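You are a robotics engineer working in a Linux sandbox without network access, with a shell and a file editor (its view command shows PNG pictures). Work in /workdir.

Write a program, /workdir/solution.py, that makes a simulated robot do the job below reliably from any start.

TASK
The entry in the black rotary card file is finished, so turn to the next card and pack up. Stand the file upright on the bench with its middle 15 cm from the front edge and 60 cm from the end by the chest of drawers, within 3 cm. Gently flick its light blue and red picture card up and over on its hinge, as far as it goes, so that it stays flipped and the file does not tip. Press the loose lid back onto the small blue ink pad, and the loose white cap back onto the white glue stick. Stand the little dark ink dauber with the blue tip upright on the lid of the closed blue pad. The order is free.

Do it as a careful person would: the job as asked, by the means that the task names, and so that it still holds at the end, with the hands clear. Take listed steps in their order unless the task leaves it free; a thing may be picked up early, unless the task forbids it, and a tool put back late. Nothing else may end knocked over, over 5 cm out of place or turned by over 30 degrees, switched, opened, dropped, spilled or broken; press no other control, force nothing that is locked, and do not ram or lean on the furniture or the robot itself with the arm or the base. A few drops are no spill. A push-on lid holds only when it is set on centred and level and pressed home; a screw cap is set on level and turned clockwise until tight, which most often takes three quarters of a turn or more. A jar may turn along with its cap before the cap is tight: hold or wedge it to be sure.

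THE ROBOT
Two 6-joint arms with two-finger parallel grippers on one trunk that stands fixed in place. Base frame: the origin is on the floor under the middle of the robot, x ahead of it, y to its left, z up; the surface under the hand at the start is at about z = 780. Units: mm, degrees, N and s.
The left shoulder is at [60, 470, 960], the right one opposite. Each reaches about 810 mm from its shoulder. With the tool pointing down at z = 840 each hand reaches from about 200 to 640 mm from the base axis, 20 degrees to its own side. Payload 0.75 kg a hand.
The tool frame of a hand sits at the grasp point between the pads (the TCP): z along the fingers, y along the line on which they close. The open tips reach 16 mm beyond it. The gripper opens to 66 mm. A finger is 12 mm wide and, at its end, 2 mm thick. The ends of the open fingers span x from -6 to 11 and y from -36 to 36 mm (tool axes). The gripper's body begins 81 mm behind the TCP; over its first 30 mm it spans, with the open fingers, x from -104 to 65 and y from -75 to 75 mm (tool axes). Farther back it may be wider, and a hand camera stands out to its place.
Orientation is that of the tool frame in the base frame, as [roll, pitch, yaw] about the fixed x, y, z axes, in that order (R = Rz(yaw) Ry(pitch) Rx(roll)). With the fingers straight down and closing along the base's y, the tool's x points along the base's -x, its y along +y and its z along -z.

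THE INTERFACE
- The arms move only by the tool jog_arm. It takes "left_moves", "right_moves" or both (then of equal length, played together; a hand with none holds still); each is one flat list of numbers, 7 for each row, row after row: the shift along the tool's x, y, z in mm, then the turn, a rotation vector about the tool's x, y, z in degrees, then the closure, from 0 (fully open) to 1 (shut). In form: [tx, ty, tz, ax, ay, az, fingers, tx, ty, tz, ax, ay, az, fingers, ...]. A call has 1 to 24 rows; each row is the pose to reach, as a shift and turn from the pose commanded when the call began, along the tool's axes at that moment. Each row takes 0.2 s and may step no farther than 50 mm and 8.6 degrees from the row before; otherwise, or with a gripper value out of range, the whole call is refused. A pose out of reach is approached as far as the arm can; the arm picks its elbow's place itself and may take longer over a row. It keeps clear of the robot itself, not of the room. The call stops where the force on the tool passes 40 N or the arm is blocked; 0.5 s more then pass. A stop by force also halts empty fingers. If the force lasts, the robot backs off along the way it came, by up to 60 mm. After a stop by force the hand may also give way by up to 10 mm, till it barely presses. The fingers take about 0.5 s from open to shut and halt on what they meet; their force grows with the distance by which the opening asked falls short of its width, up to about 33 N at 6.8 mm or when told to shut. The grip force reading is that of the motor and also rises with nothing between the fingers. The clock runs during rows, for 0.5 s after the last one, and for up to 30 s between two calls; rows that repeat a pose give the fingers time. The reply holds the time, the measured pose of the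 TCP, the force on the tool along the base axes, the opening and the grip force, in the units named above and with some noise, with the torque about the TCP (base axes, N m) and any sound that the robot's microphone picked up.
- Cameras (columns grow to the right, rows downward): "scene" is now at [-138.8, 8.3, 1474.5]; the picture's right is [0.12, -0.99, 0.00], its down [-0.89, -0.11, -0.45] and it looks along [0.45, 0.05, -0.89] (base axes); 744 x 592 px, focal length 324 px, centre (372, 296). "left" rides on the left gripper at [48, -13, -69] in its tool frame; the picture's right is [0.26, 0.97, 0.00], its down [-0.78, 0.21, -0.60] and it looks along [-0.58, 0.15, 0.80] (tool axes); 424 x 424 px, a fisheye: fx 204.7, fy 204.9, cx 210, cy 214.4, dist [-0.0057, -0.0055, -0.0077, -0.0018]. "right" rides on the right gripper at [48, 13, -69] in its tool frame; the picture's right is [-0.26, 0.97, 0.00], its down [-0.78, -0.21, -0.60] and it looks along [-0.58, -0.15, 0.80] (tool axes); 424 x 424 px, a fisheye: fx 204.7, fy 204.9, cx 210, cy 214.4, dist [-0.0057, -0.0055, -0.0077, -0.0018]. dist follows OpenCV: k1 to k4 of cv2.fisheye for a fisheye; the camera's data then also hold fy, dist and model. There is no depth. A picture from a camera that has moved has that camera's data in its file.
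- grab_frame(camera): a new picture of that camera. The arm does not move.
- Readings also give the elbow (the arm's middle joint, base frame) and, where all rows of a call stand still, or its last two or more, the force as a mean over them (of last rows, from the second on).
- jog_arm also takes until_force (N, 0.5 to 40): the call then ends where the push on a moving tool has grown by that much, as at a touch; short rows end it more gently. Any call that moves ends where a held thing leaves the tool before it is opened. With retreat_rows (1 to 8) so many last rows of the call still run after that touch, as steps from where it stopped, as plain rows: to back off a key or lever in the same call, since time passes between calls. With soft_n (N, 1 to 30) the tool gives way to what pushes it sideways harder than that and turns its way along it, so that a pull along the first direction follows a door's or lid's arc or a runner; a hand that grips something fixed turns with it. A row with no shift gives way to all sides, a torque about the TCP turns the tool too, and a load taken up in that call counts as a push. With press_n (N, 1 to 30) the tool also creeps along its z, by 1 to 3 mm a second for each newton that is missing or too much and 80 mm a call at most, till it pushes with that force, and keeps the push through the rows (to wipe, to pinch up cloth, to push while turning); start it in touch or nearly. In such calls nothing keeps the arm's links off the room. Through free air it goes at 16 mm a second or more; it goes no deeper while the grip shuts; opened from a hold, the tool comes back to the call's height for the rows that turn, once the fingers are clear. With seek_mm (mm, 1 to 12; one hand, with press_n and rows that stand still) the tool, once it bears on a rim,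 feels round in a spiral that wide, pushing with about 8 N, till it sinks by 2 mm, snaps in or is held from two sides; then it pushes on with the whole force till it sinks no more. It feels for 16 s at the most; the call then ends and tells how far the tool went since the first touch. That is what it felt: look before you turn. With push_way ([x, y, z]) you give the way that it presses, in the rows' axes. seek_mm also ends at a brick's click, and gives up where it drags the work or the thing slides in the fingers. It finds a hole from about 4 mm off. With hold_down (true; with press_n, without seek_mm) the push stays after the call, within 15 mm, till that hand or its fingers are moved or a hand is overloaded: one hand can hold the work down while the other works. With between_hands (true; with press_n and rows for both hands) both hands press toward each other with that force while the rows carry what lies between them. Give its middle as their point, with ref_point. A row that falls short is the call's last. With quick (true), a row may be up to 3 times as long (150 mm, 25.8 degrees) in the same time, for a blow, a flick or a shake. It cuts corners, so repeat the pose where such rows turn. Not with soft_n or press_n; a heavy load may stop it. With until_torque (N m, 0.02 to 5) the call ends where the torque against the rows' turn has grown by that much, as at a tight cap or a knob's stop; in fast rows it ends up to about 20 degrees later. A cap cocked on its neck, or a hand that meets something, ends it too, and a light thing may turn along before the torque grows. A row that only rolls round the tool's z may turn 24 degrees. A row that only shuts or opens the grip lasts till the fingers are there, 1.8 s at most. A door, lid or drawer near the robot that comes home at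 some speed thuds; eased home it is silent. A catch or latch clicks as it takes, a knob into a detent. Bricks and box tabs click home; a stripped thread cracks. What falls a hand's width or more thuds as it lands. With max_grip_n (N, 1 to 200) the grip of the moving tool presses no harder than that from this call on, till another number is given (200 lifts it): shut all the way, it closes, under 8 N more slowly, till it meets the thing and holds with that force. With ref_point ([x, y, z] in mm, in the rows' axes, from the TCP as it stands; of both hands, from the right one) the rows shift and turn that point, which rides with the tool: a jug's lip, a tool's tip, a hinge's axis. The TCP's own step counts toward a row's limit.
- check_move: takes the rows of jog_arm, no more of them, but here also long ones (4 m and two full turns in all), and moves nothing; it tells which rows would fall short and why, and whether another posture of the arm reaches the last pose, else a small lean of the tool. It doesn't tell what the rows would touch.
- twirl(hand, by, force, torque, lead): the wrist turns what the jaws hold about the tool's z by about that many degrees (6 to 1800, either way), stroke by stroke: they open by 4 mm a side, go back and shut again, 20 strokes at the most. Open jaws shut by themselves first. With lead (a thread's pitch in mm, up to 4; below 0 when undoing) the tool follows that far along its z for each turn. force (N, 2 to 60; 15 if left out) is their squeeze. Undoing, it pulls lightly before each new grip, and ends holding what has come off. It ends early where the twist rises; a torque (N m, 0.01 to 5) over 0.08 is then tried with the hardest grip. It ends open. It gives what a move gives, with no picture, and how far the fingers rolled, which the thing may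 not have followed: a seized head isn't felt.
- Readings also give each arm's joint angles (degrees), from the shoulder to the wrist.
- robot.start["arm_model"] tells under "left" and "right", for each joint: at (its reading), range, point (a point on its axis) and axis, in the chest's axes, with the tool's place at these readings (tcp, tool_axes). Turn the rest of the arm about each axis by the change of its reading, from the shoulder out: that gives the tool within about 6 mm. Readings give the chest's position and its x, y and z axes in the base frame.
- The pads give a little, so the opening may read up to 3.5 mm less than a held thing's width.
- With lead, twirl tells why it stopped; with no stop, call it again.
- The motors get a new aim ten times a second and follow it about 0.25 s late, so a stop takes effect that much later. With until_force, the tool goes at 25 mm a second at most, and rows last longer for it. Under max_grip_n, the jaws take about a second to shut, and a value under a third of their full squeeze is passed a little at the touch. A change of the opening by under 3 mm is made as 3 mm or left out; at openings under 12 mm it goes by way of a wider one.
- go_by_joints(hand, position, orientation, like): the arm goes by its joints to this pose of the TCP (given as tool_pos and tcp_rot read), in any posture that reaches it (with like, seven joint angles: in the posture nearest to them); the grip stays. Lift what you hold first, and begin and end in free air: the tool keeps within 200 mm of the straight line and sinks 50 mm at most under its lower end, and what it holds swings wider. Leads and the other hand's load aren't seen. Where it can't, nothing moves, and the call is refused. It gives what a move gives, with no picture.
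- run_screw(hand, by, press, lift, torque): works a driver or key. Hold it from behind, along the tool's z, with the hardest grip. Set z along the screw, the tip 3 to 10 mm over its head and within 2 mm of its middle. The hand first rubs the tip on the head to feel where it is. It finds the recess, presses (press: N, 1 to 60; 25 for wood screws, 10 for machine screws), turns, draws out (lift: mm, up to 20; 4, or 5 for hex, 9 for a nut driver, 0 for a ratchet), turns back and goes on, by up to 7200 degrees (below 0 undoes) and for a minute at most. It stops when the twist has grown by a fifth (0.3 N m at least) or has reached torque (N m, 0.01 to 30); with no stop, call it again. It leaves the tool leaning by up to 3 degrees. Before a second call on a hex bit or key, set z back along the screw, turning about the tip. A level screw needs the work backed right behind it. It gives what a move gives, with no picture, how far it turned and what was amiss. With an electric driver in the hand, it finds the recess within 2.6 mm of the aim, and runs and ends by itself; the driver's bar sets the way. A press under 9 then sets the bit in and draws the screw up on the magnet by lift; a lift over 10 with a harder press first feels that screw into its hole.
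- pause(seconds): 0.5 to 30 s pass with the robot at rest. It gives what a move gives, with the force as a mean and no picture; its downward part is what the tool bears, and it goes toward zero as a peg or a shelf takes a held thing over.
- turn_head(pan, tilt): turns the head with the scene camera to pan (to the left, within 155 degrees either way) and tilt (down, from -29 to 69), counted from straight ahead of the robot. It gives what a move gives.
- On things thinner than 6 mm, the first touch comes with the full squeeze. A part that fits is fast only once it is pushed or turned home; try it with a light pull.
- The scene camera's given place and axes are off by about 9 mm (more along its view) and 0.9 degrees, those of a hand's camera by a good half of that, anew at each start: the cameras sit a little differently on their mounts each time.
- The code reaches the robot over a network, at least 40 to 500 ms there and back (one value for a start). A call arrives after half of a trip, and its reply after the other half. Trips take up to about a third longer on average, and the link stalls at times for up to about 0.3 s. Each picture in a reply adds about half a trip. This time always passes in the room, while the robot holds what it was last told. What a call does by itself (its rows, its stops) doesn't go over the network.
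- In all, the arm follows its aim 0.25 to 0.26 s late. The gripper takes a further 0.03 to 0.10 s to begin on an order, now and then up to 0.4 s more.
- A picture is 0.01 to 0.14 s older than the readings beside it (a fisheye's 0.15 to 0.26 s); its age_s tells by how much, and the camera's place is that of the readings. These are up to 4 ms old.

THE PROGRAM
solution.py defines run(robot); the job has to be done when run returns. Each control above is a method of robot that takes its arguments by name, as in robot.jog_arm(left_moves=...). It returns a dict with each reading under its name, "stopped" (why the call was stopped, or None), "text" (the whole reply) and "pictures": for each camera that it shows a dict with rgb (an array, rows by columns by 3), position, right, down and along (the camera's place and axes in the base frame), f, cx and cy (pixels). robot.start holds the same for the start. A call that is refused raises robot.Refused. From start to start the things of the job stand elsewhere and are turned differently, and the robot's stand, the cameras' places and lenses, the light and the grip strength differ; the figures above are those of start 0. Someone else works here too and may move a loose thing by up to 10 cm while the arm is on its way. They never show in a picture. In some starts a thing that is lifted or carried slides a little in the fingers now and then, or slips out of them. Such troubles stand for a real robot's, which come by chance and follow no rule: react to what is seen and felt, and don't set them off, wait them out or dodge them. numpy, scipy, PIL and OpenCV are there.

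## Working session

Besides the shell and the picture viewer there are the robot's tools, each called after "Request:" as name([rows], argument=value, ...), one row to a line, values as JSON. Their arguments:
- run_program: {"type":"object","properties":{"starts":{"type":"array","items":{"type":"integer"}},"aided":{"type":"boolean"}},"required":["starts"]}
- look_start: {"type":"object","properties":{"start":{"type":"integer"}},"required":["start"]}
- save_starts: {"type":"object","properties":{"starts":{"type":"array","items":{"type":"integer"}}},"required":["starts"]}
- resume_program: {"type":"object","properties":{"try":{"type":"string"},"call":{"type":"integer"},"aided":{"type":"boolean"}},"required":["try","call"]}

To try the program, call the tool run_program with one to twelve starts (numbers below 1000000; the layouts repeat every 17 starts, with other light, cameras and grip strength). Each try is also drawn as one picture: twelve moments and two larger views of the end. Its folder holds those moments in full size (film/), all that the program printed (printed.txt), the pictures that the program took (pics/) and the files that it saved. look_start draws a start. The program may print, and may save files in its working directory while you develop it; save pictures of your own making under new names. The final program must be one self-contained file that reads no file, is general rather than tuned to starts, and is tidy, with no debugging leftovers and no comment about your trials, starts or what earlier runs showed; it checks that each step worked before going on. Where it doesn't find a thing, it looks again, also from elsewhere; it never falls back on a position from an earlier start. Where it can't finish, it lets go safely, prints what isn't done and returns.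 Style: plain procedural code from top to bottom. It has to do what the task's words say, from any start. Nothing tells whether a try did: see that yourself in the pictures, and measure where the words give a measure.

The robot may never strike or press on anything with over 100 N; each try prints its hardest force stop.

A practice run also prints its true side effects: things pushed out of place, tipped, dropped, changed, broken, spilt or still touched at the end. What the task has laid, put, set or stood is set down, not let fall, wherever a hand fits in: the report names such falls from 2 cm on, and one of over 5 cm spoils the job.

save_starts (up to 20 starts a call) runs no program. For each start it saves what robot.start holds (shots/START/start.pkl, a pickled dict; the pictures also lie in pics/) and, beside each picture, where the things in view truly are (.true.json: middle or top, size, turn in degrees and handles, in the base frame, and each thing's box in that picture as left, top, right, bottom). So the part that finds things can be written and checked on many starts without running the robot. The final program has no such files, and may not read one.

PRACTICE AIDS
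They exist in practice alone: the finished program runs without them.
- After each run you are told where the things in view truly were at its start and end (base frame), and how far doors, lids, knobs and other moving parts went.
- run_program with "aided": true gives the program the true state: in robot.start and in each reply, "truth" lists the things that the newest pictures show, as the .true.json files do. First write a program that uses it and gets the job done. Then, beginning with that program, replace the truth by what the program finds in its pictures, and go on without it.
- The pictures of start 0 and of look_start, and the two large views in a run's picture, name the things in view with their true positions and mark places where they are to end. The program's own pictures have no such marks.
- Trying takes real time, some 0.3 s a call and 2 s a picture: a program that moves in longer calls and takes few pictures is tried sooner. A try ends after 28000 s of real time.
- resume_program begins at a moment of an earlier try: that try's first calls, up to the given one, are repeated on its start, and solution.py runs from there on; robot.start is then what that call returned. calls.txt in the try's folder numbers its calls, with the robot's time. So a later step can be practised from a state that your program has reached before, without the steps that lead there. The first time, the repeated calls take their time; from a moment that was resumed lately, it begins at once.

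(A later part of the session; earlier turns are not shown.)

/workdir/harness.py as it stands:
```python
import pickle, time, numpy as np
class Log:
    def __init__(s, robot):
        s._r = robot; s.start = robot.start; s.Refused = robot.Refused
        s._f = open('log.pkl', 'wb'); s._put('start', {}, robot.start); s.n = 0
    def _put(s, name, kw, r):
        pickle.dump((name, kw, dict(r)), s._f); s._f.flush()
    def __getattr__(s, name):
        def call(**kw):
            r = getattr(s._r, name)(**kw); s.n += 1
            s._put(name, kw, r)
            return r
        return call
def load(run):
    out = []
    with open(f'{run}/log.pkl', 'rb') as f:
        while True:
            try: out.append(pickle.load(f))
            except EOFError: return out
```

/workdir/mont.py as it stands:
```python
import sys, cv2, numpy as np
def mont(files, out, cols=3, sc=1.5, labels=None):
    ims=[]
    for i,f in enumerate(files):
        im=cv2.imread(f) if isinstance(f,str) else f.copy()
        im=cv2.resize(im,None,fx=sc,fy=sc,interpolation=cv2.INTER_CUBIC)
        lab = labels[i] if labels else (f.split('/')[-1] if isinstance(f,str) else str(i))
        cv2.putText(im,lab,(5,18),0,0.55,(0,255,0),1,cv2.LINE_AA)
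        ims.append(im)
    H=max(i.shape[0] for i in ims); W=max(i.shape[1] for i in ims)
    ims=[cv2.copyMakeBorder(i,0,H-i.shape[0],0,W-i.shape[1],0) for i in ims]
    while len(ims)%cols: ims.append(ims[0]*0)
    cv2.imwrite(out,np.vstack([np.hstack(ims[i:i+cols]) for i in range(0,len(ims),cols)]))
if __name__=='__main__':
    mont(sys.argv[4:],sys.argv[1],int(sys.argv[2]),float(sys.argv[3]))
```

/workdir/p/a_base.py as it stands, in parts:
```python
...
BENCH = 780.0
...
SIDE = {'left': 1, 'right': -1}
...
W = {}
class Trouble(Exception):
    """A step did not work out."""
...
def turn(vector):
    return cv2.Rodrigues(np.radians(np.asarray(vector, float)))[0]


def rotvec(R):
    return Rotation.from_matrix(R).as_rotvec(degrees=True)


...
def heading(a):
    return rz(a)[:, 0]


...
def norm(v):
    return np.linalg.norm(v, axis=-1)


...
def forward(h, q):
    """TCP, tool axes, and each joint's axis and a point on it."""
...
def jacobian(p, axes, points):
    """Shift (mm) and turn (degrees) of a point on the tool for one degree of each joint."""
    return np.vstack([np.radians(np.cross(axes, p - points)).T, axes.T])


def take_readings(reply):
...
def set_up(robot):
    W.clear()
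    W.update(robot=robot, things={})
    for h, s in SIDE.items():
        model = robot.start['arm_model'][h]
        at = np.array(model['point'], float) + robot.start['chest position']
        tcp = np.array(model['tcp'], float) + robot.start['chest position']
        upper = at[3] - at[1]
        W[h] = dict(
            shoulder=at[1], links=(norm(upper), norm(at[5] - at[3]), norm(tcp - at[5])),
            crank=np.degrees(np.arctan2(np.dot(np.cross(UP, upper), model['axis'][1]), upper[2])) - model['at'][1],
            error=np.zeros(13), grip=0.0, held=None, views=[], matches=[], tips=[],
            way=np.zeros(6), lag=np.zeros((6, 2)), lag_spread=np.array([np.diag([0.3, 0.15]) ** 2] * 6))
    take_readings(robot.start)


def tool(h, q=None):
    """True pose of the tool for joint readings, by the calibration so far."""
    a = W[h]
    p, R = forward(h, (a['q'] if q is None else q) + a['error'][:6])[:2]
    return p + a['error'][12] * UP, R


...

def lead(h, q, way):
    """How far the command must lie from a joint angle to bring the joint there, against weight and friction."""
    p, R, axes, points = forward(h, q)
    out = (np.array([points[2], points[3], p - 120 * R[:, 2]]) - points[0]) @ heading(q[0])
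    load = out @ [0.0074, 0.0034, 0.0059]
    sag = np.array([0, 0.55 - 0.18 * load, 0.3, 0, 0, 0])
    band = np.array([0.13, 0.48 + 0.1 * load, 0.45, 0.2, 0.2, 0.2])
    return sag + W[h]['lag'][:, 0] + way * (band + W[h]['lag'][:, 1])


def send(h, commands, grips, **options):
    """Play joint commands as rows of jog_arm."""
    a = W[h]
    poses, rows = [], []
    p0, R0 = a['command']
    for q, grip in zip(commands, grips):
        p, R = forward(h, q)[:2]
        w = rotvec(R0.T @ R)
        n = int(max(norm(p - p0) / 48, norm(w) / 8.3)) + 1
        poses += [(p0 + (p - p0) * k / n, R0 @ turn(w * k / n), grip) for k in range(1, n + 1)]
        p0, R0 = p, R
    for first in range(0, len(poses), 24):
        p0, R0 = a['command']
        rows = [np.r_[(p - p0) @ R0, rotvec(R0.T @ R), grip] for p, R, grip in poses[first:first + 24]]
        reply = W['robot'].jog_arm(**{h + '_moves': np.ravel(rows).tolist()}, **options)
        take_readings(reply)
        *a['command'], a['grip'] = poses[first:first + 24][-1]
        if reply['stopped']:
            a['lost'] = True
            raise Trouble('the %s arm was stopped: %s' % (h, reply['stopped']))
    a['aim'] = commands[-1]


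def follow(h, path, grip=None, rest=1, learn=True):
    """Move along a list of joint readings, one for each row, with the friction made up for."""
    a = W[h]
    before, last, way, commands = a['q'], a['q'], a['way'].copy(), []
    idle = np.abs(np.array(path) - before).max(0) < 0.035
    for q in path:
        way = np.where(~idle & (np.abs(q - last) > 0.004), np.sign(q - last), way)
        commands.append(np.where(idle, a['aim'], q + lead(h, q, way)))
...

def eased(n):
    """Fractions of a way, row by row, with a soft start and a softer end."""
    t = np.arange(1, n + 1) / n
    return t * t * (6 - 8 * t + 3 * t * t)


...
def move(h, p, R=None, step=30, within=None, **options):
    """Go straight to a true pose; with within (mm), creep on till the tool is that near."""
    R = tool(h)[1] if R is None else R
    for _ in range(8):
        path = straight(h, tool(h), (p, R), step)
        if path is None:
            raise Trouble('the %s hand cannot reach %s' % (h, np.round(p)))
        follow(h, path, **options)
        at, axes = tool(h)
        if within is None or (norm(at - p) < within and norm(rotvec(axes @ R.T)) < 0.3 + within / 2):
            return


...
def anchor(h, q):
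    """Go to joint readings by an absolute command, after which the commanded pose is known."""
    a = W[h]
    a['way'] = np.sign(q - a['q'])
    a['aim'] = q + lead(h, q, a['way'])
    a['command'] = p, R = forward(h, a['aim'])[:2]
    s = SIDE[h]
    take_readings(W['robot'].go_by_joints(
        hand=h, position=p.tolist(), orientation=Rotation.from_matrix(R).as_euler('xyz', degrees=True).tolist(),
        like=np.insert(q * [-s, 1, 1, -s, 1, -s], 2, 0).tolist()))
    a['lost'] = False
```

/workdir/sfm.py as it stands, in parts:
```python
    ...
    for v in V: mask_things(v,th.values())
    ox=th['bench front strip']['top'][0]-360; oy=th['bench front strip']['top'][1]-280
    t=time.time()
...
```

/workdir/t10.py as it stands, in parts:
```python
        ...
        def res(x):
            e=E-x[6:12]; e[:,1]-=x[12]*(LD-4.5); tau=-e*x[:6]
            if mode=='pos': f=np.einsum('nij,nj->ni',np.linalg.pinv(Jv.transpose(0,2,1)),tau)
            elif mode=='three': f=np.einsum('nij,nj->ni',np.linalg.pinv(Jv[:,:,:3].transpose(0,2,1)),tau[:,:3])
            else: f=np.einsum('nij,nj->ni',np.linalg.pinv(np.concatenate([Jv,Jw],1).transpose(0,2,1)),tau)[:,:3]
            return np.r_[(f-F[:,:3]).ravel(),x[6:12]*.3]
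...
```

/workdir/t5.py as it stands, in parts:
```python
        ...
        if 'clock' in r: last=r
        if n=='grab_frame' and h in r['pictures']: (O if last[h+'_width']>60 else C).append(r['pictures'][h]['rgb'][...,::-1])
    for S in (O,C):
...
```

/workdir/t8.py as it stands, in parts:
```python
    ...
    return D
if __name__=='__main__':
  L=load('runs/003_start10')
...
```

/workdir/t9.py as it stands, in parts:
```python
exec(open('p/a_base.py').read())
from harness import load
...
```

```bash
cd /workdir; python3 - <<'E'
s=open('p/a_base.py').read()
a=s.index('def lead(h'); b=s.index('def eased')
s=s[:a]+'''def lead(h, q, way):
    """How far the command must lie from a joint angle to bring the joint there, against weight and friction."""
    p, R, axes, points = forward(h, q)
    out = (np.array([points[2], points[3], p - 120 * R[:, 2]]) - points[0]) @ heading(q[0])
    load = out @ [0.0074, 0.0034, 0.0059]
    sag = np.array([0, -0.22 - 0.2 * load, -0.37, 0, -0.12, 0])
    band = np.array([0.09, 0.45 + 0.1 * load, 0.33, 0.05, 0.12, 0.06])
    return sag + W[h]['lag'][:, 0] + way * (band + W[h]['lag'][:, 1])


def send(h, commands, grips, **options):
    """Play joint commands as rows of jog_arm."""
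    a = W[h]
    poses = []
    p0, R0 = a['command']
    for q, grip in zip(commands, grips):
        p, R = forward(h, q)[:2]
        w = rotvec(R0.T @ R)
        n = int(max(norm(p - p0) / 48, norm(w) / 8.3)) + 1
        poses += [(p0 + (p - p0) * k / n, R0 @ turn(w * k / n), grip) for k in range(1, n + 1)]
        p0, R0 = p, R
    for first in range(0, len(poses), 24):
        p0, R0 = a['command']
        rows = [np.r_[(p - p0) @ R0, rotvec(R0.T @ R), grip] for p, R, grip in poses[first:first + 24]]
        reply = W['robot'].jog_arm(**{h + '_moves': np.ravel(rows).tolist()}, **options)
        take_readings(reply)
        *a['command'], a['grip'] = poses[first:first + 24][-1]
        if reply['stopped']:
            a['aim'] = a['q'] + lead(h, a['q'], 0)
            a['command'], a['lost'] = forward(h, a['aim'])[:2], True
            raise Trouble('the %s arm was stopped: %s' % (h, reply['stopped']))
    a['aim'] = commands[-1]


def follow(h, path, grip=None, learn=True):
    """Move along joint readings, one for each row, with the friction made up for; then ease off so that nothing creeps."""
    a = W[h]
    before, last, way, commands = a['q'], a['q'], np.zeros(6), []
    idle = np.abs(np.array(path) - before).max(0) < 0.04
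    for q in path:
        way = np.where(~idle & (np.abs(q - last) > 0.004), np.sign(q - last), way)
        commands.append(q + lead(h, q, way))
        last = q
    commands += commands[-1:] * 2 + [last + lead(h, last, way * [1, 0.3, 0.5, 1, 1, 1])]
    send(h, commands, [a['grip'] if grip is None else grip] * len(commands))
    travel = np.abs(a['q'] - before)
    for j in np.flatnonzero(~idle & learn):
        P, H = a['lag_spread'][j], np.array([1, way[j]])
        P += np.diag([0.02 + 0.08 * min(travel.max() / 25, 1), 0.02]) ** 2
        gain = P @ H / (H @ P @ H + (0.16 + 0.15 * min(travel[j] / 15, 1)) ** 2)
        a['lag'][j] += gain * (last[j] - a['q'][j])
        P -= np.outer(gain, H @ P)
    a['lag'][:, 1] = np.clip(a['lag'][:, 1], [-0.05, -0.2, -0.15, -0.05, -0.1, -0.05], [0.1, 0.4, 0.3, 0.1, 0.15, 0.1])


'''+s[b:]
s=s.replace("way=np.zeros(6), lag=np.zeros((6, 2)), lag_spread=np.array([np.diag([0.3, 0.15]) ** 2] * 6))","lag=np.zeros((6, 2)), lag_spread=np.array([np.diag([0.1, 0.06]) ** 2] * 6))\n        p = np.array(robot.start[h + '_tool_pos'], float)\n        R = Rotation.from_euler('xyz', robot.start[h + '_tcp_rot'], degrees=True).as_matrix()\n        picture = robot.start['pictures'][h]\n        W[h]['mount'] = (picture['position'] - p) @ R, R.T @ picture_axes(picture)")
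s=s.replace("""    a['way'] = np.sign(q - a['q'])
    a['aim'] = q + lead(h, q, a['way'])
""","""    a['aim'] = q + lead(h, q, 0)
""")
s=s.replace("for _ in range(8):","for _ in range(6):").replace("0.3 + within / 2","0.5 + within / 2")
open('p/a_base.py','w').write(s)
E
cat > p/b_cam.py <<'E'


# ---------------------------------------------------------------- cameras

def picture_axes(picture):
    return Rotation.from_matrix(np.array([picture[k] for k in ('right', 'down', 'along')], float).T).as_matrix()


def as_view(h, picture):
    view = {k: picture[k] for k in ('rgb', 'f', 'cx', 'cy')}
    view.update(hand=h, fy=picture.get('fy', picture['f']), dist=picture.get('dist') if h in SIDE else None)
    if h in SIDE:
        view.update(q=W[h]['q'].copy(), width=W[h]['width'])
    else:
        view['pose'] = np.array(picture['position'], float), picture_axes(picture)
    return view


def camera(view):
    """Place and axes of the camera when the picture was taken."""
    if 'pose' in view:
        return view['pose']
    a = W[view['hand']]
    p, R = tool(view['hand'], view['q'])
    return p + R @ (a['mount'][0] + a['error'][6:9]), R @ turn(a['error'][9:12]) @ a['mount'][1]


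def bent(view, angle):
    k, t = view['dist'], angle * angle
    return angle * (1 + t * (k[0] + t * (k[1] + t * (k[2] + t * k[3]))))


def pixels(view, d):
    """Pixels of directions given in the camera's axes."""
    if view['dist'] is None:
        scale = 1 / np.maximum(d[..., 2], 1e-3)
    else:
        r = np.hypot(d[..., 0], d[..., 1]) + 1e-6
        scale = bent(view, np.minimum(np.arctan2(r, d[..., 2]), 1.35)) / r
    return np.stack([view['cx'] + view['f'] * d[..., 0] * scale, view['cy'] + view['fy'] * d[..., 1] * scale], -1)


def project(view, points, pose=None):
    p, R = camera(view) if pose is None else pose
    return pixels(view, (points - p) @ R)


def rays(view, u):
    """Directions of pixels in the camera's axes."""
    x = (np.asarray(u, float) - [view['cx'], view['cy']]) / [view['f'], view['fy']]
    r = norm(x)[..., None] + 1e-9
    table = np.linspace(0, 1.35, 200)
    angle = np.arctan(r) if view['dist'] is None else np.interp(r, bent(view, table), table)
    return np.concatenate([x / r * np.sin(angle), np.cos(angle)], -1)


def sample(image, u, outside=0):
    flat = np.asarray(u, np.float32).reshape(-1, u.shape[-2], 2)
    got = cv2.remap(image, flat, None, cv2.INTER_LINEAR, borderValue=[outside] * 4)
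    return got.reshape(u.shape[:-1] + image.shape[2:])


def blur(image, sigma):
    return cv2.GaussianBlur(image, (0, 0), sigma)


def grid(box, step, z):
    x, y = np.meshgrid(np.arange(box[0], box[1], step), np.arange(box[2], box[3], step), indexing='ij')
    return np.stack([x, y, np.full(x.shape, z)], -1).astype(np.float32)


def in_lens(view):
    rows, columns = view['rgb'].shape[:2]
    mask = np.full((rows, columns), view['dist'] is None, np.uint8)
    return cv2.circle(mask, (int(view['cx']), int(view['cy'])), min(rows, columns) // 2 - 4, 1, -1) > 0


def wood_mask(view):
    rgb = blur(view['rgb'].astype(np.float32), 0.8) + 2
    red, yellow = np.log(rgb[..., 0] / rgb[..., 1]), np.log(rgb[..., 1] / rgb[..., 2])
    likely = (yellow > 0.25) & (rgb[..., 0] > 70) & (red > 0.05)
    if likely.sum() < 500:
        return np.zeros(red.shape, np.uint8)
    mask = ((np.abs(red - np.median(red[likely])) < 0.25) & (yellow > 0.6 * np.median(yellow[likely]))
            & (rgb[..., 0] > 0.3 * np.median(rgb[likely, 0])) & in_lens(view))
    return cv2.erode(mask.astype(np.uint8), np.ones((5, 5), np.uint8))


# ---------------------------------------------------------------- calibration of a hand and its camera

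ERROR_SPREAD = np.array([0.3, 1, 1, 3, 2, 4, 4, 4, 4, 0.6, 0.6, 0.6, 3])


def grain(view, box):
    """The bench's grain as seen from above at 1 mm a pixel, and where it is seen well."""
    if 'wood' not in view:
        view['wood'] = wood_mask(view)
    p, R = camera(view)
    d = grid(box, 1, BENCH) - p.astype(np.float32)
    u = pixels(view, d @ R.astype(np.float32))
    rgb = view['rgb'].astype(np.float32)
    shade = sample(np.log(rgb[..., 1] + 0.5 * rgb[..., 2] + 8), u)
    good = sample(view['wood'].astype(np.float32), u) * ((d * d).sum(-1) < -d[..., 2] * view['f'] * 2.8)
    near = blur(good, 1.1)
    band = blur(shade * good, 1.1) / (near + 1e-4) - blur(shade * good, 4) / (blur(good, 4) + 1e-4)
    good = near > 0.97
    limit = 5 * np.median(np.abs(band[good])) if good.any() else 1
    return np.clip(band * good / limit, -1, 1).astype(np.float32), good


def match_grain(one, two, reach):
    """Rays of two views that meet the same bit of grain, each pair with its weight in the bench's plane."""
    spots = np.array([camera(v)[0] for v in (one, two)])
    span = 1.9 * (spots[:, 2] - BENCH)
    free = W['free']
    box = [max(free[0], *(spots[:, 0] - span)), min(free[1], *(spots[:, 0] + span)),
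           max(free[2], *(spots[:, 1] - span)), min(free[3], *(spots[:, 1] + span))]
    size, found = 32, []
    if min(box[1] - box[0], box[3] - box[2]) < size + 2 * reach + 4:
        return None
    (A, good_a), (B, good_b) = grain(one, box), grain(two, box)
    far = np.hypot(*np.mgrid[-reach:reach + 1, -reach:reach + 1]) / reach
    for i in range(reach, A.shape[0] - size - reach, 24):
        for j in range(reach, A.shape[1] - size - reach, 24):
            here = np.s_[i:i + size, j:j + size]
            if good_a[here].mean() < 0.8 or good_b[here].mean() < 0.8:
                continue
            score = cv2.matchTemplate(B[i - reach:i + size + reach, j - reach:j + size + reach], A[here], cv2.TM_CCOEFF_NORMED)
            di, dj = np.array(np.unravel_index(np.argmax(score - 0.1 * far ** 2), score.shape)) - reach
            if score[di + reach, dj + reach] < 0.6:
                continue
            there = np.s_[i + di:i + di + size, j + dj:j + dj + size]
            both = good_a[here] & good_b[there]
            a, b = A[here] / A[here][both].std(), B[there] / B[there][both].std()
            ga, gb = np.array(np.gradient(a))[:, both], np.array(np.gradient(b))[:, both]
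            value, ways = np.linalg.eigh((ga @ gb.T + gb @ ga.T) / 2)
            value = np.where(value > 0.12 * value[1], value, 0)
            rest = (a - b)[both]
            shift = np.clip(ways.T @ (ga + gb) @ rest / 2 / (value + 1e-3) * (value > 0), -1, 1)
            spread = np.sqrt(0.2 ** 2 + 40 * rest.var() / (np.maximum(value, 0) + 1e-3))
            middle = np.array([box[0] + i, box[2] + j]) + np.argwhere(both).mean(0)
            found.append((np.r_[middle, BENCH], np.r_[middle + [di, dj] + ways @ shift, BENCH], ways.T / spread[:, None]))
    if len(found) < 6:
        return None
    first, second, weight = map(np.array, zip(*found))
    return one, two, (first - spots[0]) @ camera(one)[1], (second - spots[1]) @ camera(two)[1], weight


def on_bench(view, directions):
    """Where rays meet the bench, and how that changes with each error of the arm and the camera."""
    a = W[view['hand']]
    p, R = camera(view)
    _, axes_of_tool, axes, points = forward(view['hand'], view['q'] + a['error'][:6])
    moves = np.zeros((6, 13))
    moves[:, :6] = jacobian(p, axes, points)
    moves[:3, 6:9] = moves[3:, 9:12] = axes_of_tool
    moves[2, 12] = 1
    d = directions @ R.T
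    d *= (BENCH - p[2]) / d[:, 2:]
    shift = moves[:3] + np.radians(np.cross(moves[3:].T, d[:, None]).transpose(0, 2, 1))
    return (p + d)[:, :2], shift[:, :2] - (d[:, :2] / d[:, 2:])[..., None] * shift[:, 2:]


def fit_errors(h, scales):
    """Fit the arm's joint offsets and the camera's seat to the matched grain and the fingers' outline."""
    a = W[h]
    for scale in scales:
        H = np.diag(1 / ERROR_SPREAD ** 2)
        b = -H @ a['error']
        for one, two, first, second, weight in a['matches']:
            (x, dx), (y, dy) = on_bench(one, first), on_bench(two, second)
            miss, J = np.einsum('nij,nj->ni', weight, x - y), weight @ (dx - dy)
            trust = 0.25 / (1 + (norm(miss) / scale) ** 2) ** (1 if scale > 4 else 2)
            H += np.einsum('n,nia,nib->ab', trust, J, J)
            b -= np.einsum('n,nia,ni->a', trust, J, miss)
        if a['tips']:
            seat, firmness = a['tips']
            H[6:12, 6:12] += firmness
            b[6:12] += firmness @ (seat - a['error'][6:12])
        a['error'] = a['error'] + np.linalg.solve(H, b)
    a['doubt'] = np.linalg.inv(H)
E
cat > t11.py <<'E'
exec(open('p/a_base.py').read()); exec(open('p/b_cam.py').read())
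from harness import load
import time,sys
np.set_printoptions(precision=2, suppress=True, linewidth=200,floatmode='fixed',sign=' ')
class Rb: pass
def replay(run):
    L=load(run); r=Rb(); r.start=L[0][2]; set_up(r); V={'left':[],'right':[],'scene':[]}; T={}
    for i,(n,k,x) in enumerate(L):
        if 'clock' in x: take_readings(x)
        for t in x.get('truth',[]): T[t['name']]=t
        if i:
          for h,c in x.get('pictures',{}).items(): v=as_view(h,c); v['i']=i; v['T']=dict(T); V[h].append(v)
    if 'bench front strip' in T:
        ox,oy=np.array(T['bench front strip']['top'][:2])-[360,280]; W['free']=[250+ox,630+ox,-530+oy,560+oy]
    return V,T
def stats(h):
    E=np.concatenate([norm(np.einsum('nij,nj->ni',w,on_bench(o,f)[0]-on_bench(t,s)[0])) for o,t,f,s,w in W[h]['matches']])
    return len(E),np.percentile(E,[50,80,95])
if __name__=='__main__':
  for run in sys.argv[1:]:
    V,T=replay(run)
    for h in SIDE:
        a=W[h]; vs=[v for v in V[h] if v['width']>60]; t=time.time()
        for first in (0,8,16,24):
            a['error']=np.zeros(13); use=vs[first:first+8]
            for reach,scales in ((12,[30,15,8,4,3,2]),(8,[8,4,3,2]),(3,[3,2,2])):
                a['matches']=[m for i in range(8) for j in range(max(0,i-(1 if reach>10 else 3)),i) if (m:=match_grain(use[i],use[j],reach))]
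                fit_errors(h,scales)
            print(run,h,a['error'],stats(h),round(time.time()-t,1))
        print('    sd',np.sqrt(np.diag(a['doubt'])))
E
python3 t11.py runs/004_start23 runs/004_start20
```

```text
runs/004_start23 left [-0.00  0.22 -0.20  0.66  1.73 -2.40 -1.08 -0.13 -0.29 -0.04 -0.23 -0.07  0.98] (1551, array([ 0.47,  1.07,  1.83])) 7.3
runs/004_start23 left [ 0.03  0.09 -0.26  0.62  1.57 -2.35  0.41 -1.00  0.42 -0.32 -0.24 -0.03  0.12] (1246, array([ 0.78,  1.56,  2.32])) 12.7
runs/004_start23 left [ 0.01 -0.32 -0.64  0.61  2.06 -2.20 -0.44 -0.96 -2.18 -0.30 -0.13 -0.11 -6.76] (1110, array([ 0.58,  1.00,  1.54])) 18.3
runs/004_start23 left [-0.00 -0.29 -0.56  0.58  2.00 -2.04 -1.07 -0.56 -2.31 -0.30 -0.04  0.08 -6.16] (1448, array([ 0.51,  1.14,  1.92])) 25.4
    sd [ 0.30  0.12  0.09  0.03  0.07  0.59  0.24  0.50  0.22  0.03  0.03  0.59  0.77]
runs/004_start23 right [-0.02  0.17 -0.66 -3.49  1.71 -4.67 -3.02  5.38 -0.09  0.10 -0.64 -0.21 -2.32] (456, array([ 0.47,  0.92,  1.51])) 5.5
runs/004_start23 right [-0.05  0.09 -0.49 -3.47  1.41 -4.69 -4.22  5.54 -1.10 -0.10 -0.47 -0.23 -0.73] (1162, array([ 0.48,  0.91,  1.44])) 12.3
runs/004_start23 right [-0.02  0.89 -0.73 -3.37  1.35 -4.88 -3.19  5.54 -1.93 -0.02 -0.62 -0.24  2.29] (611, array([ 0.47,  0.93,  1.46])) 17.2
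runs/004_start23 right [-0.00 -0.08 -0.55 -3.39  1.61 -4.70 -2.51  4.74 -1.50  0.03 -0.69 -0.22 -3.75] (383, array([ 0.43,  0.88,  1.64])) 22.1
    sd [ 0.30  0.23  0.20  0.07  0.21  0.60  0.35  0.59  1.04  0.08  0.07  0.59  2.18]
runs/004_start20 left [ 0.03 -0.14  0.13  2.70  0.61 -2.48 -0.50 -3.59  9.34 -0.67 -0.55  0.02  0.38] (1372, array([ 0.46,  1.03,  1.80])) 5.4
runs/004_start20 left [ 0.02  0.39 -0.35  2.52  0.93 -2.22 -0.41 -2.69  7.72 -0.52 -0.57 -0.01 -0.50] (1305, array([ 0.77,  1.64,  2.23])) 10.5
runs/004_start20 left [ 0.02  0.54 -0.72  2.53  1.20 -2.11  0.67 -4.04  8.03 -0.75 -0.78  0.01 -0.70] (973, array([ 0.61,  1.24,  2.20])) 15.7
runs/004_start20 left [ 0.03  0.65 -0.47  2.57  0.86 -2.08  0.56 -3.03  8.60 -0.50 -0.60 -0.07  2.53] (1344, array([ 0.63,  1.26,  1.87])) 21.3
    sd [ 0.30  0.12  0.08  0.03  0.07  0.59  0.24  0.51  0.21  0.03  0.03  0.59  0.76]
runs/004_start20 right [-0.05  0.29 -0.24 -0.11  1.24  4.73  3.39  0.72 -2.77  0.14 -0.28  0.08 -2.22] (1262, array([ 0.52,  0.98,  1.56])) 4.3
runs/004_start20 right [-0.02  0.25  0.14 -0.06  0.95  4.94  3.38  0.44 -1.79  0.10 -0.27  0.11  1.87] (1432, array([ 0.47,  0.94,  1.59])) 9.0
runs/004_start20 right [-0.02  0.78  0.33 -0.04  0.45  4.66  3.27  0.70 -3.53  0.17 -0.28  0.36  6.79] (1189, array([ 0.48,  0.93,  1.69])) 13.1
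runs/004_start20 right [-0.04  0.05  0.45 -0.11  1.08  4.97  4.22  1.16 -1.00  0.29 -0.35  0.17  2.42] (1095, array([ 0.65,  1.33,  2.41])) 17.4
    sd [ 0.30  0.09  0.09  0.03  0.09  0.59  0.19  0.55  0.39  0.03  0.02  0.59  0.95]
```

```bash
cd /workdir; cat > t12.py <<'E'
from t11 import *
import pickle
def grav(h,q):
    p,R,ax,pt=forward(h,q)
    ms=[(0.8,(pt[1]+pt[2])/2,2),(0.7,(pt[2]+pt[4])/2,4),(0.6,p-120*R[:,2],6)]
    tau=np.zeros(6)
    for m,c,n in ms:
        for j in range(n): tau[j]+=np.cross(c-pt[j],[0,0,-9.81*m/1000])@ax[j]
    t2=np.array([np.cross(R[:,0],[0,0,-1])@ax[j] for j in range(6)])
    return tau,t2
def system(h,vs):
    "normal equations in per-view (13-dim) deviations"
    n=len(vs); idx={id(v):i for i,v in enumerate(vs)}; H=np.zeros((13*n,13*n)); b=np.zeros(13*n); c=0
    for one,two,first,second,weight in W[h]['matches']:
        (x,dx),(y,dy)=on_bench(one,first),on_bench(two,second); i,j=idx[id(one)],idx[id(two)]
        miss=np.einsum('nij,nj->ni',weight,x-y); J=np.concatenate([weight@dx,-weight@dy],2); t=1.0*(norm(miss)<4)
        k=np.r_[13*i:13*i+13,13*j:13*j+13]; H[np.ix_(k,k)]+=np.einsum('n,nia,nib->ab',t,J,J); b[k]-=np.einsum('n,nia,ni->a',t,J,miss); c+=(t*norm(miss)**2).sum()
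    return H,b,c
if __name__=='__main__':
  for run in sys.argv[1:]:
    V,T=replay(run); L=load(run)
    for h in SIDE:
        a=W[h]; use=[v for v in V[h] if v['width']>60]; n=len(use)
        for reach,scales,back in ((12,[30,15,8,4,3,2],1),(4,[3,2,2],8)):
            a['matches']=[m for i in range(n) for j in range(max(0,i-back),i) if (m:=match_grain(use[i],use[j],reach))]
            fit_errors(h,scales)
        print(run,h,a['error'],stats(h))
        H,b,c=system(h,use); G=[grav(h,v['q']) for v in use]
        qs=[v['q'] for v in use]; dirs=np.sign(np.diff([qs[0]]+qs,axis=0))
        pickle.dump(dict(H=H,b=b,c=c,G=G,qs=qs,dirs=dirs,err=a['error'],idx=[v['i'] for v in use],N=stats(h)[0]),open(f'{run}/sys_{h}.pkl','wb'))
E
(python3 t12.py runs/004_start23 runs/004_start20 & python3 t12.py runs/004_start25 runs/004_start32; wait)
cat > t13.py <<'E'
import pickle,numpy as np
np.set_printoptions(precision=2, suppress=True, linewidth=200,floatmode='fixed',sign=' ')
SP=np.array([0.3, 1, 1, 3, 2, 4, 4, 4, 4, 0.6, 0.6, 0.6, 3])
for s in (20,23,25,32):
  for h in ('left','right'):
    D=pickle.load(open(f'runs/004_start{s}/sys_{h}.pkl','rb')); n=len(D['qs']); H,b=D['H'],D['b']
    def col(j,v):
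        c=np.zeros((n,13)); c[:,j]=v; return c.ravel()
    base=[col(j,SP[j]) for j in range(13)]; tau=np.array([g[0] for g in D['G']]); t2=np.array([g[1] for g in D['G']]); qs=np.array(D['qs'])
    free=[col(j,np.eye(n)[i]*sd) for i in range(n) for j,sd in zip(range(6,12),[.2,.2,.2,.03,.03,.03])]
    def fit(extra,fr=True):
        B=np.array(extra+base+(free if fr else [])).T; A=B.T@H@B*.25+np.eye(B.shape[1]); g=B.T@b*.25; x=np.linalg.solve(A,g)
        return D['c']*.25-g@x,x[:len(extra)]
    print(s,h,'N',D['N'],'plain',round(fit([],0)[0]),'free',round(fit([])[0]))
    for name,ex in dict(flex=[col(j,tau[:,j]) for j in (1,2,3,4)],dirs=[col(j,D['dirs'][:,j]) for j in range(6)],camw=[col(j,t2[:,j]) for j in (3,4,5)],
        ecc=[col(j,f(np.radians(qs[:,j]))) for j in (1,2,4,5) for f in (np.cos,np.sin)],gain=[col(j,qs[:,j]/100) for j in range(6)],play=[col(j,np.sign(tau[:,j]+0.05*t2[:,j])) for j in (3,4,5)]).items():
        c,x=fit(ex); print('      ',name,round(c-fit([])[0]),x)
E
python3 t13.py
```

```text
runs/004_start25 left [-0.12  0.06 -0.27  0.21  0.40 -3.79  0.92 -4.47 -2.64 -0.13 -0.46 -0.03 -0.56] (13153, array([ 0.88,  1.62,  2.50]))
runs/004_start25 right [-0.29 -0.04 -0.18  0.90  0.47 -0.63  5.37  0.99 -2.76  0.22  0.66 -0.02 -0.45] (8789, array([ 0.75,  1.37,  2.04]))
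runs/004_start32 left [-0.81 -0.21 -0.32 -1.32  1.49 -3.64 -7.53  6.74  5.67 -0.30  0.00 -0.57 -2.67] (14628, array([ 0.99,  1.91,  2.99]))
runs/004_start32 right [-0.28 -0.30 -0.51  3.09 -0.42 -3.50  2.14  2.27  4.06  0.06 -0.37  1.00 -3.97] (9666, array([ 1.17,  1.92,  2.77]))
runs/004_start23 left [-0.21  0.23 -0.41  0.55  1.65 -2.07 -0.25 -0.84 -1.81 -0.30 -0.12 -0.08 -1.08] (15359, array([ 0.95,  1.77,  2.79]))
runs/004_start23 right [-0.33  0.43 -0.81 -3.41  1.58 -4.97 -3.24  5.66 -1.59  0.03 -0.58 -0.08 -1.55] (6603, array([ 0.75,  1.38,  2.08]))
runs/004_start20 left [ 0.44  0.40 -0.38  2.60  0.93 -2.08  0.32 -3.38  8.64 -0.55 -0.70 -0.13  0.64] (14481, array([ 0.91,  1.65,  2.48]))
runs/004_start20 right [ 0.06  0.40  0.21 -0.04  0.80  5.27  3.60  0.53 -1.82  0.19 -0.26 -0.26  3.56] (13006, array([ 0.84,  1.66,  2.73]))
20 left N 14481 plain 5826 free 843
       flex -19 [ 0.03 -0.09 -0.11 -0.15]
       dirs -13 [-0.01  0.02  0.01  0.00 -0.00 -0.01]
       camw -26 [ 0.07  0.05  0.03]
       ecc -56 [-0.05  0.23 -0.12  0.10 -0.06 -0.00  0.08 -0.04]
       gain -37 [ 0.12  0.47  0.23 -0.21  0.12 -0.04]
       play -33 [ 0.04 -0.03  0.00]
20 right N 13006 plain 5124 free 817
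       flex -9 [ 0.01  0.15 -0.18 -0.12]
       dirs -23 [-0.01 -0.02 -0.01  0.00  0.02 -0.01]
       camw -8 [ 0.10  0.07 -0.19]
       ecc -24 [-0.01  0.17 -0.05  0.13 -0.05 -0.13  0.07 -0.02]
       gain -14 [ 0.17  0.32  0.19  0.30  0.04 -0.04]
       play -9 [ 0.00 -0.00 -0.02]
23 left N 15359 plain 7117 free 854
       flex -32 [-0.01 -0.06 -0.08 -0.67]
       dirs -49 [ 0.00  0.01  0.02  0.00  0.02  0.04]
       camw -43 [ 0.01  0.01  0.21]
       ecc -56 [-0.21  0.07 -0.23  0.23 -0.19  0.13  0.08 -0.03]
       gain -25 [ 0.01  0.18  0.32  0.39  0.39 -0.02]
       play -59 [ 0.03 -0.05  0.02]
23 right N 6603 plain 1910 free 507
       flex -13 [-0.03  0.05  0.55 -0.67]
       dirs -8 [ 0.00  0.02  0.04 -0.01  0.02  0.01]
       camw -6 [ 0.10  0.08 -0.06]
       ecc -68 [-0.60 -0.20 -0.17  0.36 -0.35 -0.09  0.19  0.01]
       gain -14 [-0.16 -0.11  0.14 -0.79  0.35 -0.01]
       play -8 [ 0.00 -0.04  0.00]
25 left N 13153 plain 5110 free 752
       flex -18 [ 0.00 -0.12  0.30 -0.36]
       dirs -42 [ 0.01  0.03  0.03 -0.01  0.02  0.03]
       camw -18 [ 0.05  0.03  0.05]
       ecc -53 [-0.20  0.14 -0.22  0.12 -0.18  0.03  0.10 -0.03]
       gain -23 [ 0.13  0.38  0.37 -0.30  0.29 -0.03]
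       play -16 [ 0.02 -0.02  0.01]
25 right N 8789 plain 2506 free 886
       flex -8 [ 0.00 -0.07  0.16 -0.32]
       dirs -10 [ 0.00  0.01  0.02  0.01  0.03  0.01]
       camw -3 [ 0.08  0.07 -0.10]
       ecc -46 [ 0.09  0.16 -0.16 -0.02 -0.06  0.20  0.15  0.01]
       gain -11 [-0.12  0.10  0.21 -0.17  0.29  0.00]
       play -5 [ 0.00 -0.02  0.00]
32 left N 14628 plain 7360 free 958
       flex -26 [-0.01 -0.01  0.57 -0.59]
       dirs -41 [ 0.02  0.01  0.01  0.00  0.01  0.04]
       camw -11 [-0.00 -0.01  0.12]
       ecc -51 [-0.09 -0.07  0.04 -0.02  0.26  0.57  0.06 -0.02]
       gain -25 [ 0.10  0.06  0.09 -0.26  0.26 -0.02]
       play -21 [ 0.02 -0.03  0.01]
32 right N 9666 plain 5144 free 719
       flex -35 [ 0.02 -0.35  0.37 -0.24]
       dirs -28 [ 0.00  0.03  0.02 -0.01  0.01  0.02]
       camw -3 [ 0.06  0.03 -0.11]
       ecc -94 [ 0.36  0.30 -0.21 -0.17 -0.13  0.14  0.20  0.04]
       gain -39 [-0.29  0.11  0.24 -0.65  0.36  0.04]
       play -17 [-0.01 -0.04  0.01]
```

```bash
cd /workdir; cat > t14.py <<'E'
from t12 import *
for run in sys.argv[1:]:
    V,T=replay(run); L=load(run)
    for h in SIDE:
        a=W[h]; use=[v for v in V[h] if v['width']>60][:16]; n=len(use)
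        a['error']=pickle.load(open(f'{run}/sys_{h}.pkl','rb'))['err']
        a['matches']=[m for i in range(n) for j in range(max(0,i-8),i) if (m:=match_grain(use[i],use[j],4))]
        D=[]
        for v in use:
            c=L[v['i']][2]['pictures'][h]; p,R,axes,points=forward(h,v['q']); pc=p+R@a['mount'][0]
            v['J']=jacobian(pc,axes,points); v['d']=np.r_[c['position']-pc,rotvec(picture_axes(c)@(R@a['mount'][1]).T)]; v['q0']=v['q'].copy(); v['Rt']=R
            D.append(np.r_[v['d'][:3]@R,v['d'][3:]@R])
        m=np.mean(D,0); print(run,h,'mean',m,'sd',np.std(D,0))
        for v in use: v['d']-=np.r_[v['Rt']@m[:3],v['Rt']@m[3:]]
        for kp,kr in ((0,0),(0.5,0.5),(1,1),(0,1),(1,0),(0.7,1),(-0.5,-0.5)):
            for v in use: v['q']=v['q0']+np.linalg.solve(v['J'],v['d']*np.repeat([kp,kr],3))
            fit_errors(h,[6,6,6]); print('   ',kp,kr,stats(h))
E
(python3 t14.py runs/004_start23 > a.txt & python3 t14.py runs/004_start32 > b.txt; wait); cat a.txt b.txt
```

```text
runs/004_start23 left mean [-0.03  0.02  0.02 -0.01 -0.04 -0.02] sd [ 0.21  0.23  0.17  0.08  0.08  0.08]
    0 0 (7062, array([ 0.93,  1.65,  2.42]))
    0.5 0.5 (7062, array([ 0.64,  1.19,  1.84]))
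    1 1 (7062, array([ 0.61,  1.16,  1.93]))
    0 1 (7062, array([ 0.63,  1.22,  2.03]))
    1 0 (7062, array([ 0.83,  1.61,  2.53]))
    0.7 1 (7062, array([ 0.55,  1.08,  1.88]))
    -0.5 -0.5 (7062, array([ 1.34,  2.28,  3.39]))
runs/004_start23 right mean [-0.60  0.38 -0.01 -0.01 -0.06  0.06] sd [ 0.43  0.77  0.26  0.05  0.05  0.02]
    0 0 (3290, array([ 0.70,  1.26,  1.89]))
    0.5 0.5 (3290, array([ 0.66,  1.19,  1.78]))
    1 1 (3290, array([ 0.70,  1.29,  1.93]))
    0 1 (3290, array([ 0.70,  1.26,  1.90]))
    1 0 (3290, array([ 0.66,  1.21,  1.82]))
    0.7 1 (3290, array([ 0.68,  1.25,  1.89]))
    -0.5 -0.5 (3290, array([ 0.77,  1.43,  2.18]))
runs/004_start32 left mean [ 0.09 -0.17 -0.06 -0.06 -0.02 -0.07] sd [ 0.28  0.29  0.11  0.08  0.07  0.07]
    0 0 (7028, array([ 0.93,  1.66,  2.61]))
    0.5 0.5 (7028, array([ 0.82,  1.51,  2.40]))
    1 1 (7028, array([ 0.86,  1.59,  2.51]))
    0 1 (7028, array([ 1.15,  2.23,  3.67]))
    1 0 (7028, array([ 1.32,  2.66,  4.67]))
    0.7 1 (7028, array([ 0.87,  1.59,  2.41]))
    -0.5 -0.5 (7028, array([ 1.07,  1.99,  3.12]))
runs/004_start32 right mean [ 0.41  0.39  0.20  0.02 -0.07  0.07] sd [ 0.95  0.41  0.21  0.06  0.06  0.06]
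    0 0 (4692, array([ 0.96,  1.58,  2.31]))
    0.5 0.5 (4692, array([ 0.79,  1.42,  2.13]))
    1 1 (4692, array([ 0.95,  1.77,  2.53]))
    0 1 (4692, array([ 0.96,  1.65,  2.43]))
    1 0 (4692, array([ 0.81,  1.65,  2.53]))
    0.7 1 (4692, array([ 0.87,  1.60,  2.31]))
    -0.5 -0.5 (4692, array([ 1.25,  2.16,  3.05]))
```

```bash
cd /workdir; python3 - <<'E'
s=open('p/b_cam.py').read()
s=s.replace("""        view.update(q=W[h]['q'].copy(), width=W[h]['width'])
""","""        a = W[h]
        p, R, axes, points = forward(h, a['q'])
        p = p + R @ a['mount'][0]
        moved = np.r_[picture['position'] - p, rotvec(picture_axes(picture) @ (R @ a['mount'][1]).T)]
        moved = np.linalg.lstsq(jacobian(p, axes, points), moved, rcond=1e-3)[0]
        view.update(q=a['q'] + 0.7 * moved, width=a['width'], slip=np.zeros(6))
        a['q'] = a['q'] + moved
""")
s=s.replace("""    return p + R @ (a['mount'][0] + a['error'][6:9]), R @ turn(a['error'][9:12]) @ a['mount'][1]
""","""    at, axes = seat(a, a['error'][6:12])
    return p + R @ at + view['slip'][:3], turn(view['slip'][3:]) @ R @ axes
""")
s=s.replace('''def camera(view):''','''def seat(arm, error):
    """Place and axes of a hand's camera in the tool's frame."""
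    return arm['mount'][0] + error[:3], turn(error[3:]) @ arm['mount'][1]


def camera(view):''')
a=s.index('def on_bench')
s=s[:a]+'''def on_bench(pose, directions):
    """Where a camera's rays meet the bench, and how that changes with a shift and a turn of the camera."""
    p, R = pose
    d = directions @ R.T
    d *= (BENCH - p[2]) / d[:, 2:]
    shift = np.concatenate([np.tile(np.eye(3), (len(d), 1, 1)), np.radians(np.cross(d[:, None], np.eye(3)))], 2)
    return (p + d)[:, :2], shift[:, :2] - (d[:, :2] / d[:, 2:])[..., None] * shift[:, 2:]


def fit_errors(h, scales):
    """Fit the arm's joint offsets and the camera's seat to the matched grain and the fingers' outline."""
    a = W[h]
    views = list({id(v): v for match in a['matches'] for v in match[:2]}.values())
    spread = np.r_[ERROR_SPREAD, np.tile(np.repeat([0.2, 0.04], 3), len(views))]
    for scale in scales:
        state = np.r_[a['error'], np.ravel([v['slip'] for v in views])]
        H, b, poses, moves = np.diag(spread ** -2), -state / spread ** 2, {}, {}
        for i, v in enumerate(views):
            _, R, axes, points = forward(h, v['q'] + a['error'][:6])
            poses[id(v)], M = camera(v), np.zeros((6, len(state)))
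            M[:, :6] = jacobian(poses[id(v)][0], axes, points)
            M[:3, 6:9] = M[3:, 9:12] = R
            M[2, 12] = 1
            M[:, 13 + 6 * i:19 + 6 * i] = np.eye(6)
            moves[id(v)] = M
        for one, two, first, second, weight in a['matches']:
            (x, dx), (y, dy) = on_bench(poses[id(one)], first), on_bench(poses[id(two)], second)
            miss, J = np.einsum('nij,nj->ni', weight, x - y), weight @ np.concatenate([dx, -dy], 2)
            trust = 0.5 / (1 + (norm(miss) / scale) ** 2) ** (1 if scale > 4 else 2)
            M = np.vstack([moves[id(one)], moves[id(two)]])
            H += M.T @ np.einsum('n,nia,nib->ab', trust, J, J) @ M
            b -= M.T @ np.einsum('n,nia,ni->a', trust, J, miss)
        if a['tips']:
            found, firmness = a['tips']
            H[6:12, 6:12] += firmness
            b[6:12] += firmness @ (found - a['error'][6:12])
        state += np.linalg.solve(H, b)
        a['error'] = state[:13]
        for v, slip in zip(views, state[13:].reshape(-1, 6)):
            v['slip'] = slip
    a['doubt'] = np.linalg.inv(H)[:13, :13]


# ---------------------------------------------------------------- fitting outlines to pictures

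def find_edges(image, u, normals, reach, clear=None):
    """How far from each pixel, along its normal, the image rises most steeply, and how steeply."""
    steps = np.arange(-reach - 1.5, reach + 1.6, 0.5)
    line = u[:, None] + steps[:, None] * normals[:, None]
    along = normals[:, None, ::-1] * [1, -1]
    profile = np.mean([sample(image, line + k * along, np.nan) for k in (-1, 0, 1)], 0)
    rise = np.nan_to_num(profile[:, 4:] + profile[:, 3:-1] - profile[:, 1:-3] - profile[:, :-4]) / 2
    if clear is not None:
        rise *= sample(clear, line)[:, 2:-2] > 0.99
    peak = np.where((rise[:, 1:-1] >= rise[:, :-2]) & (rise[:, 1:-1] > rise[:, 2:]) & (rise[:, :-2] * rise[:, 2:] != 0), rise[:, 1:-1], 0)
    best = np.argmax(peak * (1 - 0.6 * (steps[3:-3] / reach) ** 2), 1)
    before, top, after = (rise[np.arange(len(u)), best + k] for k in range(3))
    return steps[best + 3] + 0.25 * (before - after) / np.minimum(before - 2 * top + after, -1e-6), peak[np.arange(len(u)), best]


def fit_outline(x, spread, outline, pictures, reaches):
    """Move a model's parameters x till its edges lie on those of the pictures.

    outline(x, picture) gives the edge points as pixels, and for each a pixel a little way toward the side where
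    picture['image'] should be higher. Returns x, its information matrix, and the share of points that found their edge.
    """
    x = np.array(x, float)
    start, spread, swell = x.copy(), np.r_[spread, 0.3], 0.0
    for reach in reaches:
        found = []
        for picture in pictures:
            u, normals, used = outline(x, picture, None)
            offset, rise = find_edges(picture['image'], u, normals, reach, picture.get('clear'))
            visible = np.ones(len(u), bool) if 'clear' not in picture else sample(picture['clear'], u)[...] > 0.99
            strength = np.clip(rise / picture['rise'], 0, 1) ** 2 * (rise > 0.25 * picture['rise'])
            found.append((picture, used, normals, u + offset[:, None] * normals, strength, visible))

        def misses(x):
            return np.concatenate([((outline(x, p, used)[0] - u) * n).sum(1) for p, used, n, u, _, _ in found])

        strength, visible = (np.concatenate([f[k] for f in found]) for k in (4, 5))
        miss = misses(x)
        J = np.column_stack([(misses(x + 0.05 * e) - miss) / 0.05 for e in np.eye(len(x))] + [np.ones(len(miss))])
        miss, step, off = miss + swell, np.zeros(len(spread)), np.r_[x - start, swell]
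        for scale in np.geomspace(reach / 1.5, max(0.5, reach / 6), 6):
            weight = strength / (1 + ((miss + J @ step) / scale) ** 2) ** 2
            H = J.T @ (J * weight[:, None])
            step = -np.linalg.solve(H + np.diag(spread ** -2), J.T @ (weight * miss) + off / spread ** 2)
        x, swell = x + step[:-1], swell + step[-1]
    fits = (np.abs(miss + J @ step) < 1) & (strength > 0.1)
    return x, np.linalg.inv(np.linalg.inv(H + np.diag(spread ** -2))[:-1, :-1]), fits.sum() / max(visible.sum(), 0.3 * len(fits))


def edge_pixels(view, pose, points, tangents):
    """Pixels of edge points, and normals that point to the left of the tangents as the camera sees them."""
    u = project(view, points, pose)
    t = project(view, points + 0.1 * tangents, pose) - u
    return u, t[:, ::-1] * [1, -1] / (norm(t)[:, None] + 1e-9)
'''
open('p/b_cam.py','w').write(s)
E
cat > t15.py <<'E'
from t11 import *
V,T=replay('runs/004_start20'); h='left'; a=W[h]; v=V[h][0]
p,R=seat(a,np.array([0.32,-3.38,8.64,-0.55,-0.70,-0.13]))
for s,pts in ((-1,[(145.4,168.5),(144.2,187.2),(90,328.5),(90,182.3)]),(1,[(289,203.2),(280.2,218.9),(295,330),(339.8,238.3)])):
    d=rays(v,pts)@R.T; print(p+d*((33*s-p[1])/d[:,1:2]))
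E
python3 t15.py
```

```text
[[  8.57 -33.00  15.44]
 [ -1.62 -33.00  16.98]
 [ -3.61 -33.00 -46.85]
 [ 28.35 -33.00 -31.45]]
[[  8.54  33.00  14.47]
 [ -1.14  33.00  14.47]
 [-13.40  33.00 -36.94]
 [ 21.05  33.00 -22.13]]
```

```bash
cd /workdir; cat > t15.py <<'E'
from t11 import *
import pickle
from scipy.optimize import least_squares
from mont import mont
def finger(m,width):
    xa,xb,sl,t,sx,sy,gap=m; P=[];Tn=[]
    for s in (-1,1):
        y=width/2+gap
        for a,b,n in (([xa+sx*40,y+t+sy*40,-24],[xa+sx*2,y+t+sy*2,14],14),([xa-1.5,y,16],[xb+1.5,y,16],6),([xb-sl*2,y,14],[xb-sl*50,y,-34],16)):
            if n==6 and width<60: continue
            if n==16 and width<60 and s==SK: continue
            a,b=np.array(a)*[1,s,1],np.array(b)*[1,s,1]; P.append(np.linspace(a,b,n)); Tn.append(np.tile(-s*(b-a)/norm(b-a),(n,1)))
    return np.vstack(P),np.vstack(Tn)
D=[]
for run in (20,23,25,32):
    V,T=replay(f'runs/004_start{run}')
    for h in SIDE:
        err=pickle.load(open(f'runs/004_start{run}/sys_{h}.pkl','rb'))['err']
        for sel in (lambda w:w>60,lambda w:w<60):
            vs=[v for v in V[h] if sel(v['width'])]
            im=np.percentile([v['rgb'][...,0] for v in vs[:12]],75,axis=0).astype(np.float32)
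            D.append(dict(view=vs[0],im=im,mount=W[h]['mount'],err=err[6:12],k=len(D)//2,w=np.mean([v['width'] for v in vs]),h=h))
m0=np.array([8.5,-1,0.15,1,0.3,0.25,0]); x=np.r_[m0,np.ravel([d['err'] for d in D[::2]])]; x0=x.copy()
def pix(x,d):
    global SK; SK=-SIDE[d['h']]
    P,Tn=finger(x[:7],d['w']); return edge_pixels(d['view'],seat(d,x[7+6*d['k']:13+6*d['k']]),P,Tn)
for reach in (20,14,8,4,3,2):
    F=[]
    for d in D:
        u,n=pix(x,d); off,rise=find_edges(d['im'],u,n,reach); F.append((u+off[:,None]*n,n,rise>20))
    def res(x): return np.concatenate([((pix(x,d)[0]-u)*n).sum(1)*ok/0.25 for d,(u,n,ok) in zip(D,F)]+[(x-x0)[7:]/np.tile([.6,.8,1.5,.1,.1,.6],8)*2])
    s=least_squares(res,x,loss='soft_l1'); x=s.x; print(reach,x[:7],np.percentile(np.abs(s.fun[:-48]*.25),[50,80,95]))
print((x-x0)[7:].reshape(-1,6)); print(x[7:].reshape(-1,6)); print([d['w'] for d in D])
ims=[]
for d in D[:4]:
    im=cv2.cvtColor(cv2.resize(d['im'].astype(np.uint8),None,fx=3,fy=3,interpolation=cv2.INTER_CUBIC),cv2.COLOR_GRAY2BGR); u,n=pix(x,d)
    for a,b in zip(u,n): cv2.line(im,tuple(np.int32(a*3+1.5)),tuple(np.int32((a+3*b)*3+1.5)),(0,0,255),1)
    ims.append(im[400:1100,100:1200])
mont(ims,'v/a.png',2,0.8)
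E
python3 t15.py
```

```text
20 [ 6.24 -5.79  0.15 -1.54  0.24  0.35  2.31] [ 0.22  0.64  1.20]
14 [ 6.35 -5.90  0.14 -1.89  0.23  0.37  2.32] [ 0.21  0.59  1.10]
8 [ 6.35 -5.91  0.15 -1.94  0.23  0.37  2.32] [ 0.21  0.61  1.09]
4 [ 6.36 -5.91  0.15 -1.95  0.23  0.37  2.32] [ 0.21  0.60  1.10]
3 [ 6.36 -5.90  0.15 -1.95  0.23  0.38  2.32] [ 0.22  0.60  1.09]
2 [ 6.36 -5.90  0.15 -1.95  0.23  0.38  2.32] [ 0.21  0.61  1.09]
[[-0.28  1.75 -6.02  1.51  0.02  0.19]
 [-0.42 -1.68 -5.74 -1.23  0.02  0.26]
 [ 0.33  1.43 -6.11  1.00 -0.00  0.45]
 [ 0.22 -2.94 -6.12 -1.51 -0.09 -0.76]
 [ 0.15  1.74 -7.15  1.30 -0.00  0.55]
 [-0.42 -1.65 -5.67 -1.05  0.03 -0.04]
 [ 0.16 -0.34 -4.88  0.08 -0.34  0.11]
 [ 0.02 -3.08 -5.12 -1.18  0.02 -1.35]]
[[ 0.05 -1.62  2.62  0.95 -0.68  0.06]
 [ 3.18 -1.15 -7.56 -1.04 -0.24  0.00]
 [ 0.08  0.60 -7.91  0.70 -0.12  0.37]
 [-3.02  2.72 -7.71 -1.48 -0.67 -0.84]
 [ 1.07 -2.73 -9.79  1.17 -0.46  0.52]
 [ 4.95 -0.65 -8.43 -0.83  0.68 -0.06]
 [-7.37  6.40  0.79 -0.22 -0.34 -0.46]
 [ 2.16 -0.81 -1.06 -1.12 -0.35 -0.35]]
[np.float64(65.9), np.float64(26.0), np.float64(65.9), np.float64(26.0), np.float64(66.0), np.float64(25.9), np.float64(66.0), np.float64(25.9), np.float64(66.0), np.float64(26.0), np.float64(66.0), np.float64(26.0), np.float64(65.9), np.float64(25.9), np.float64(65.9), np.float64(25.9)]
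```

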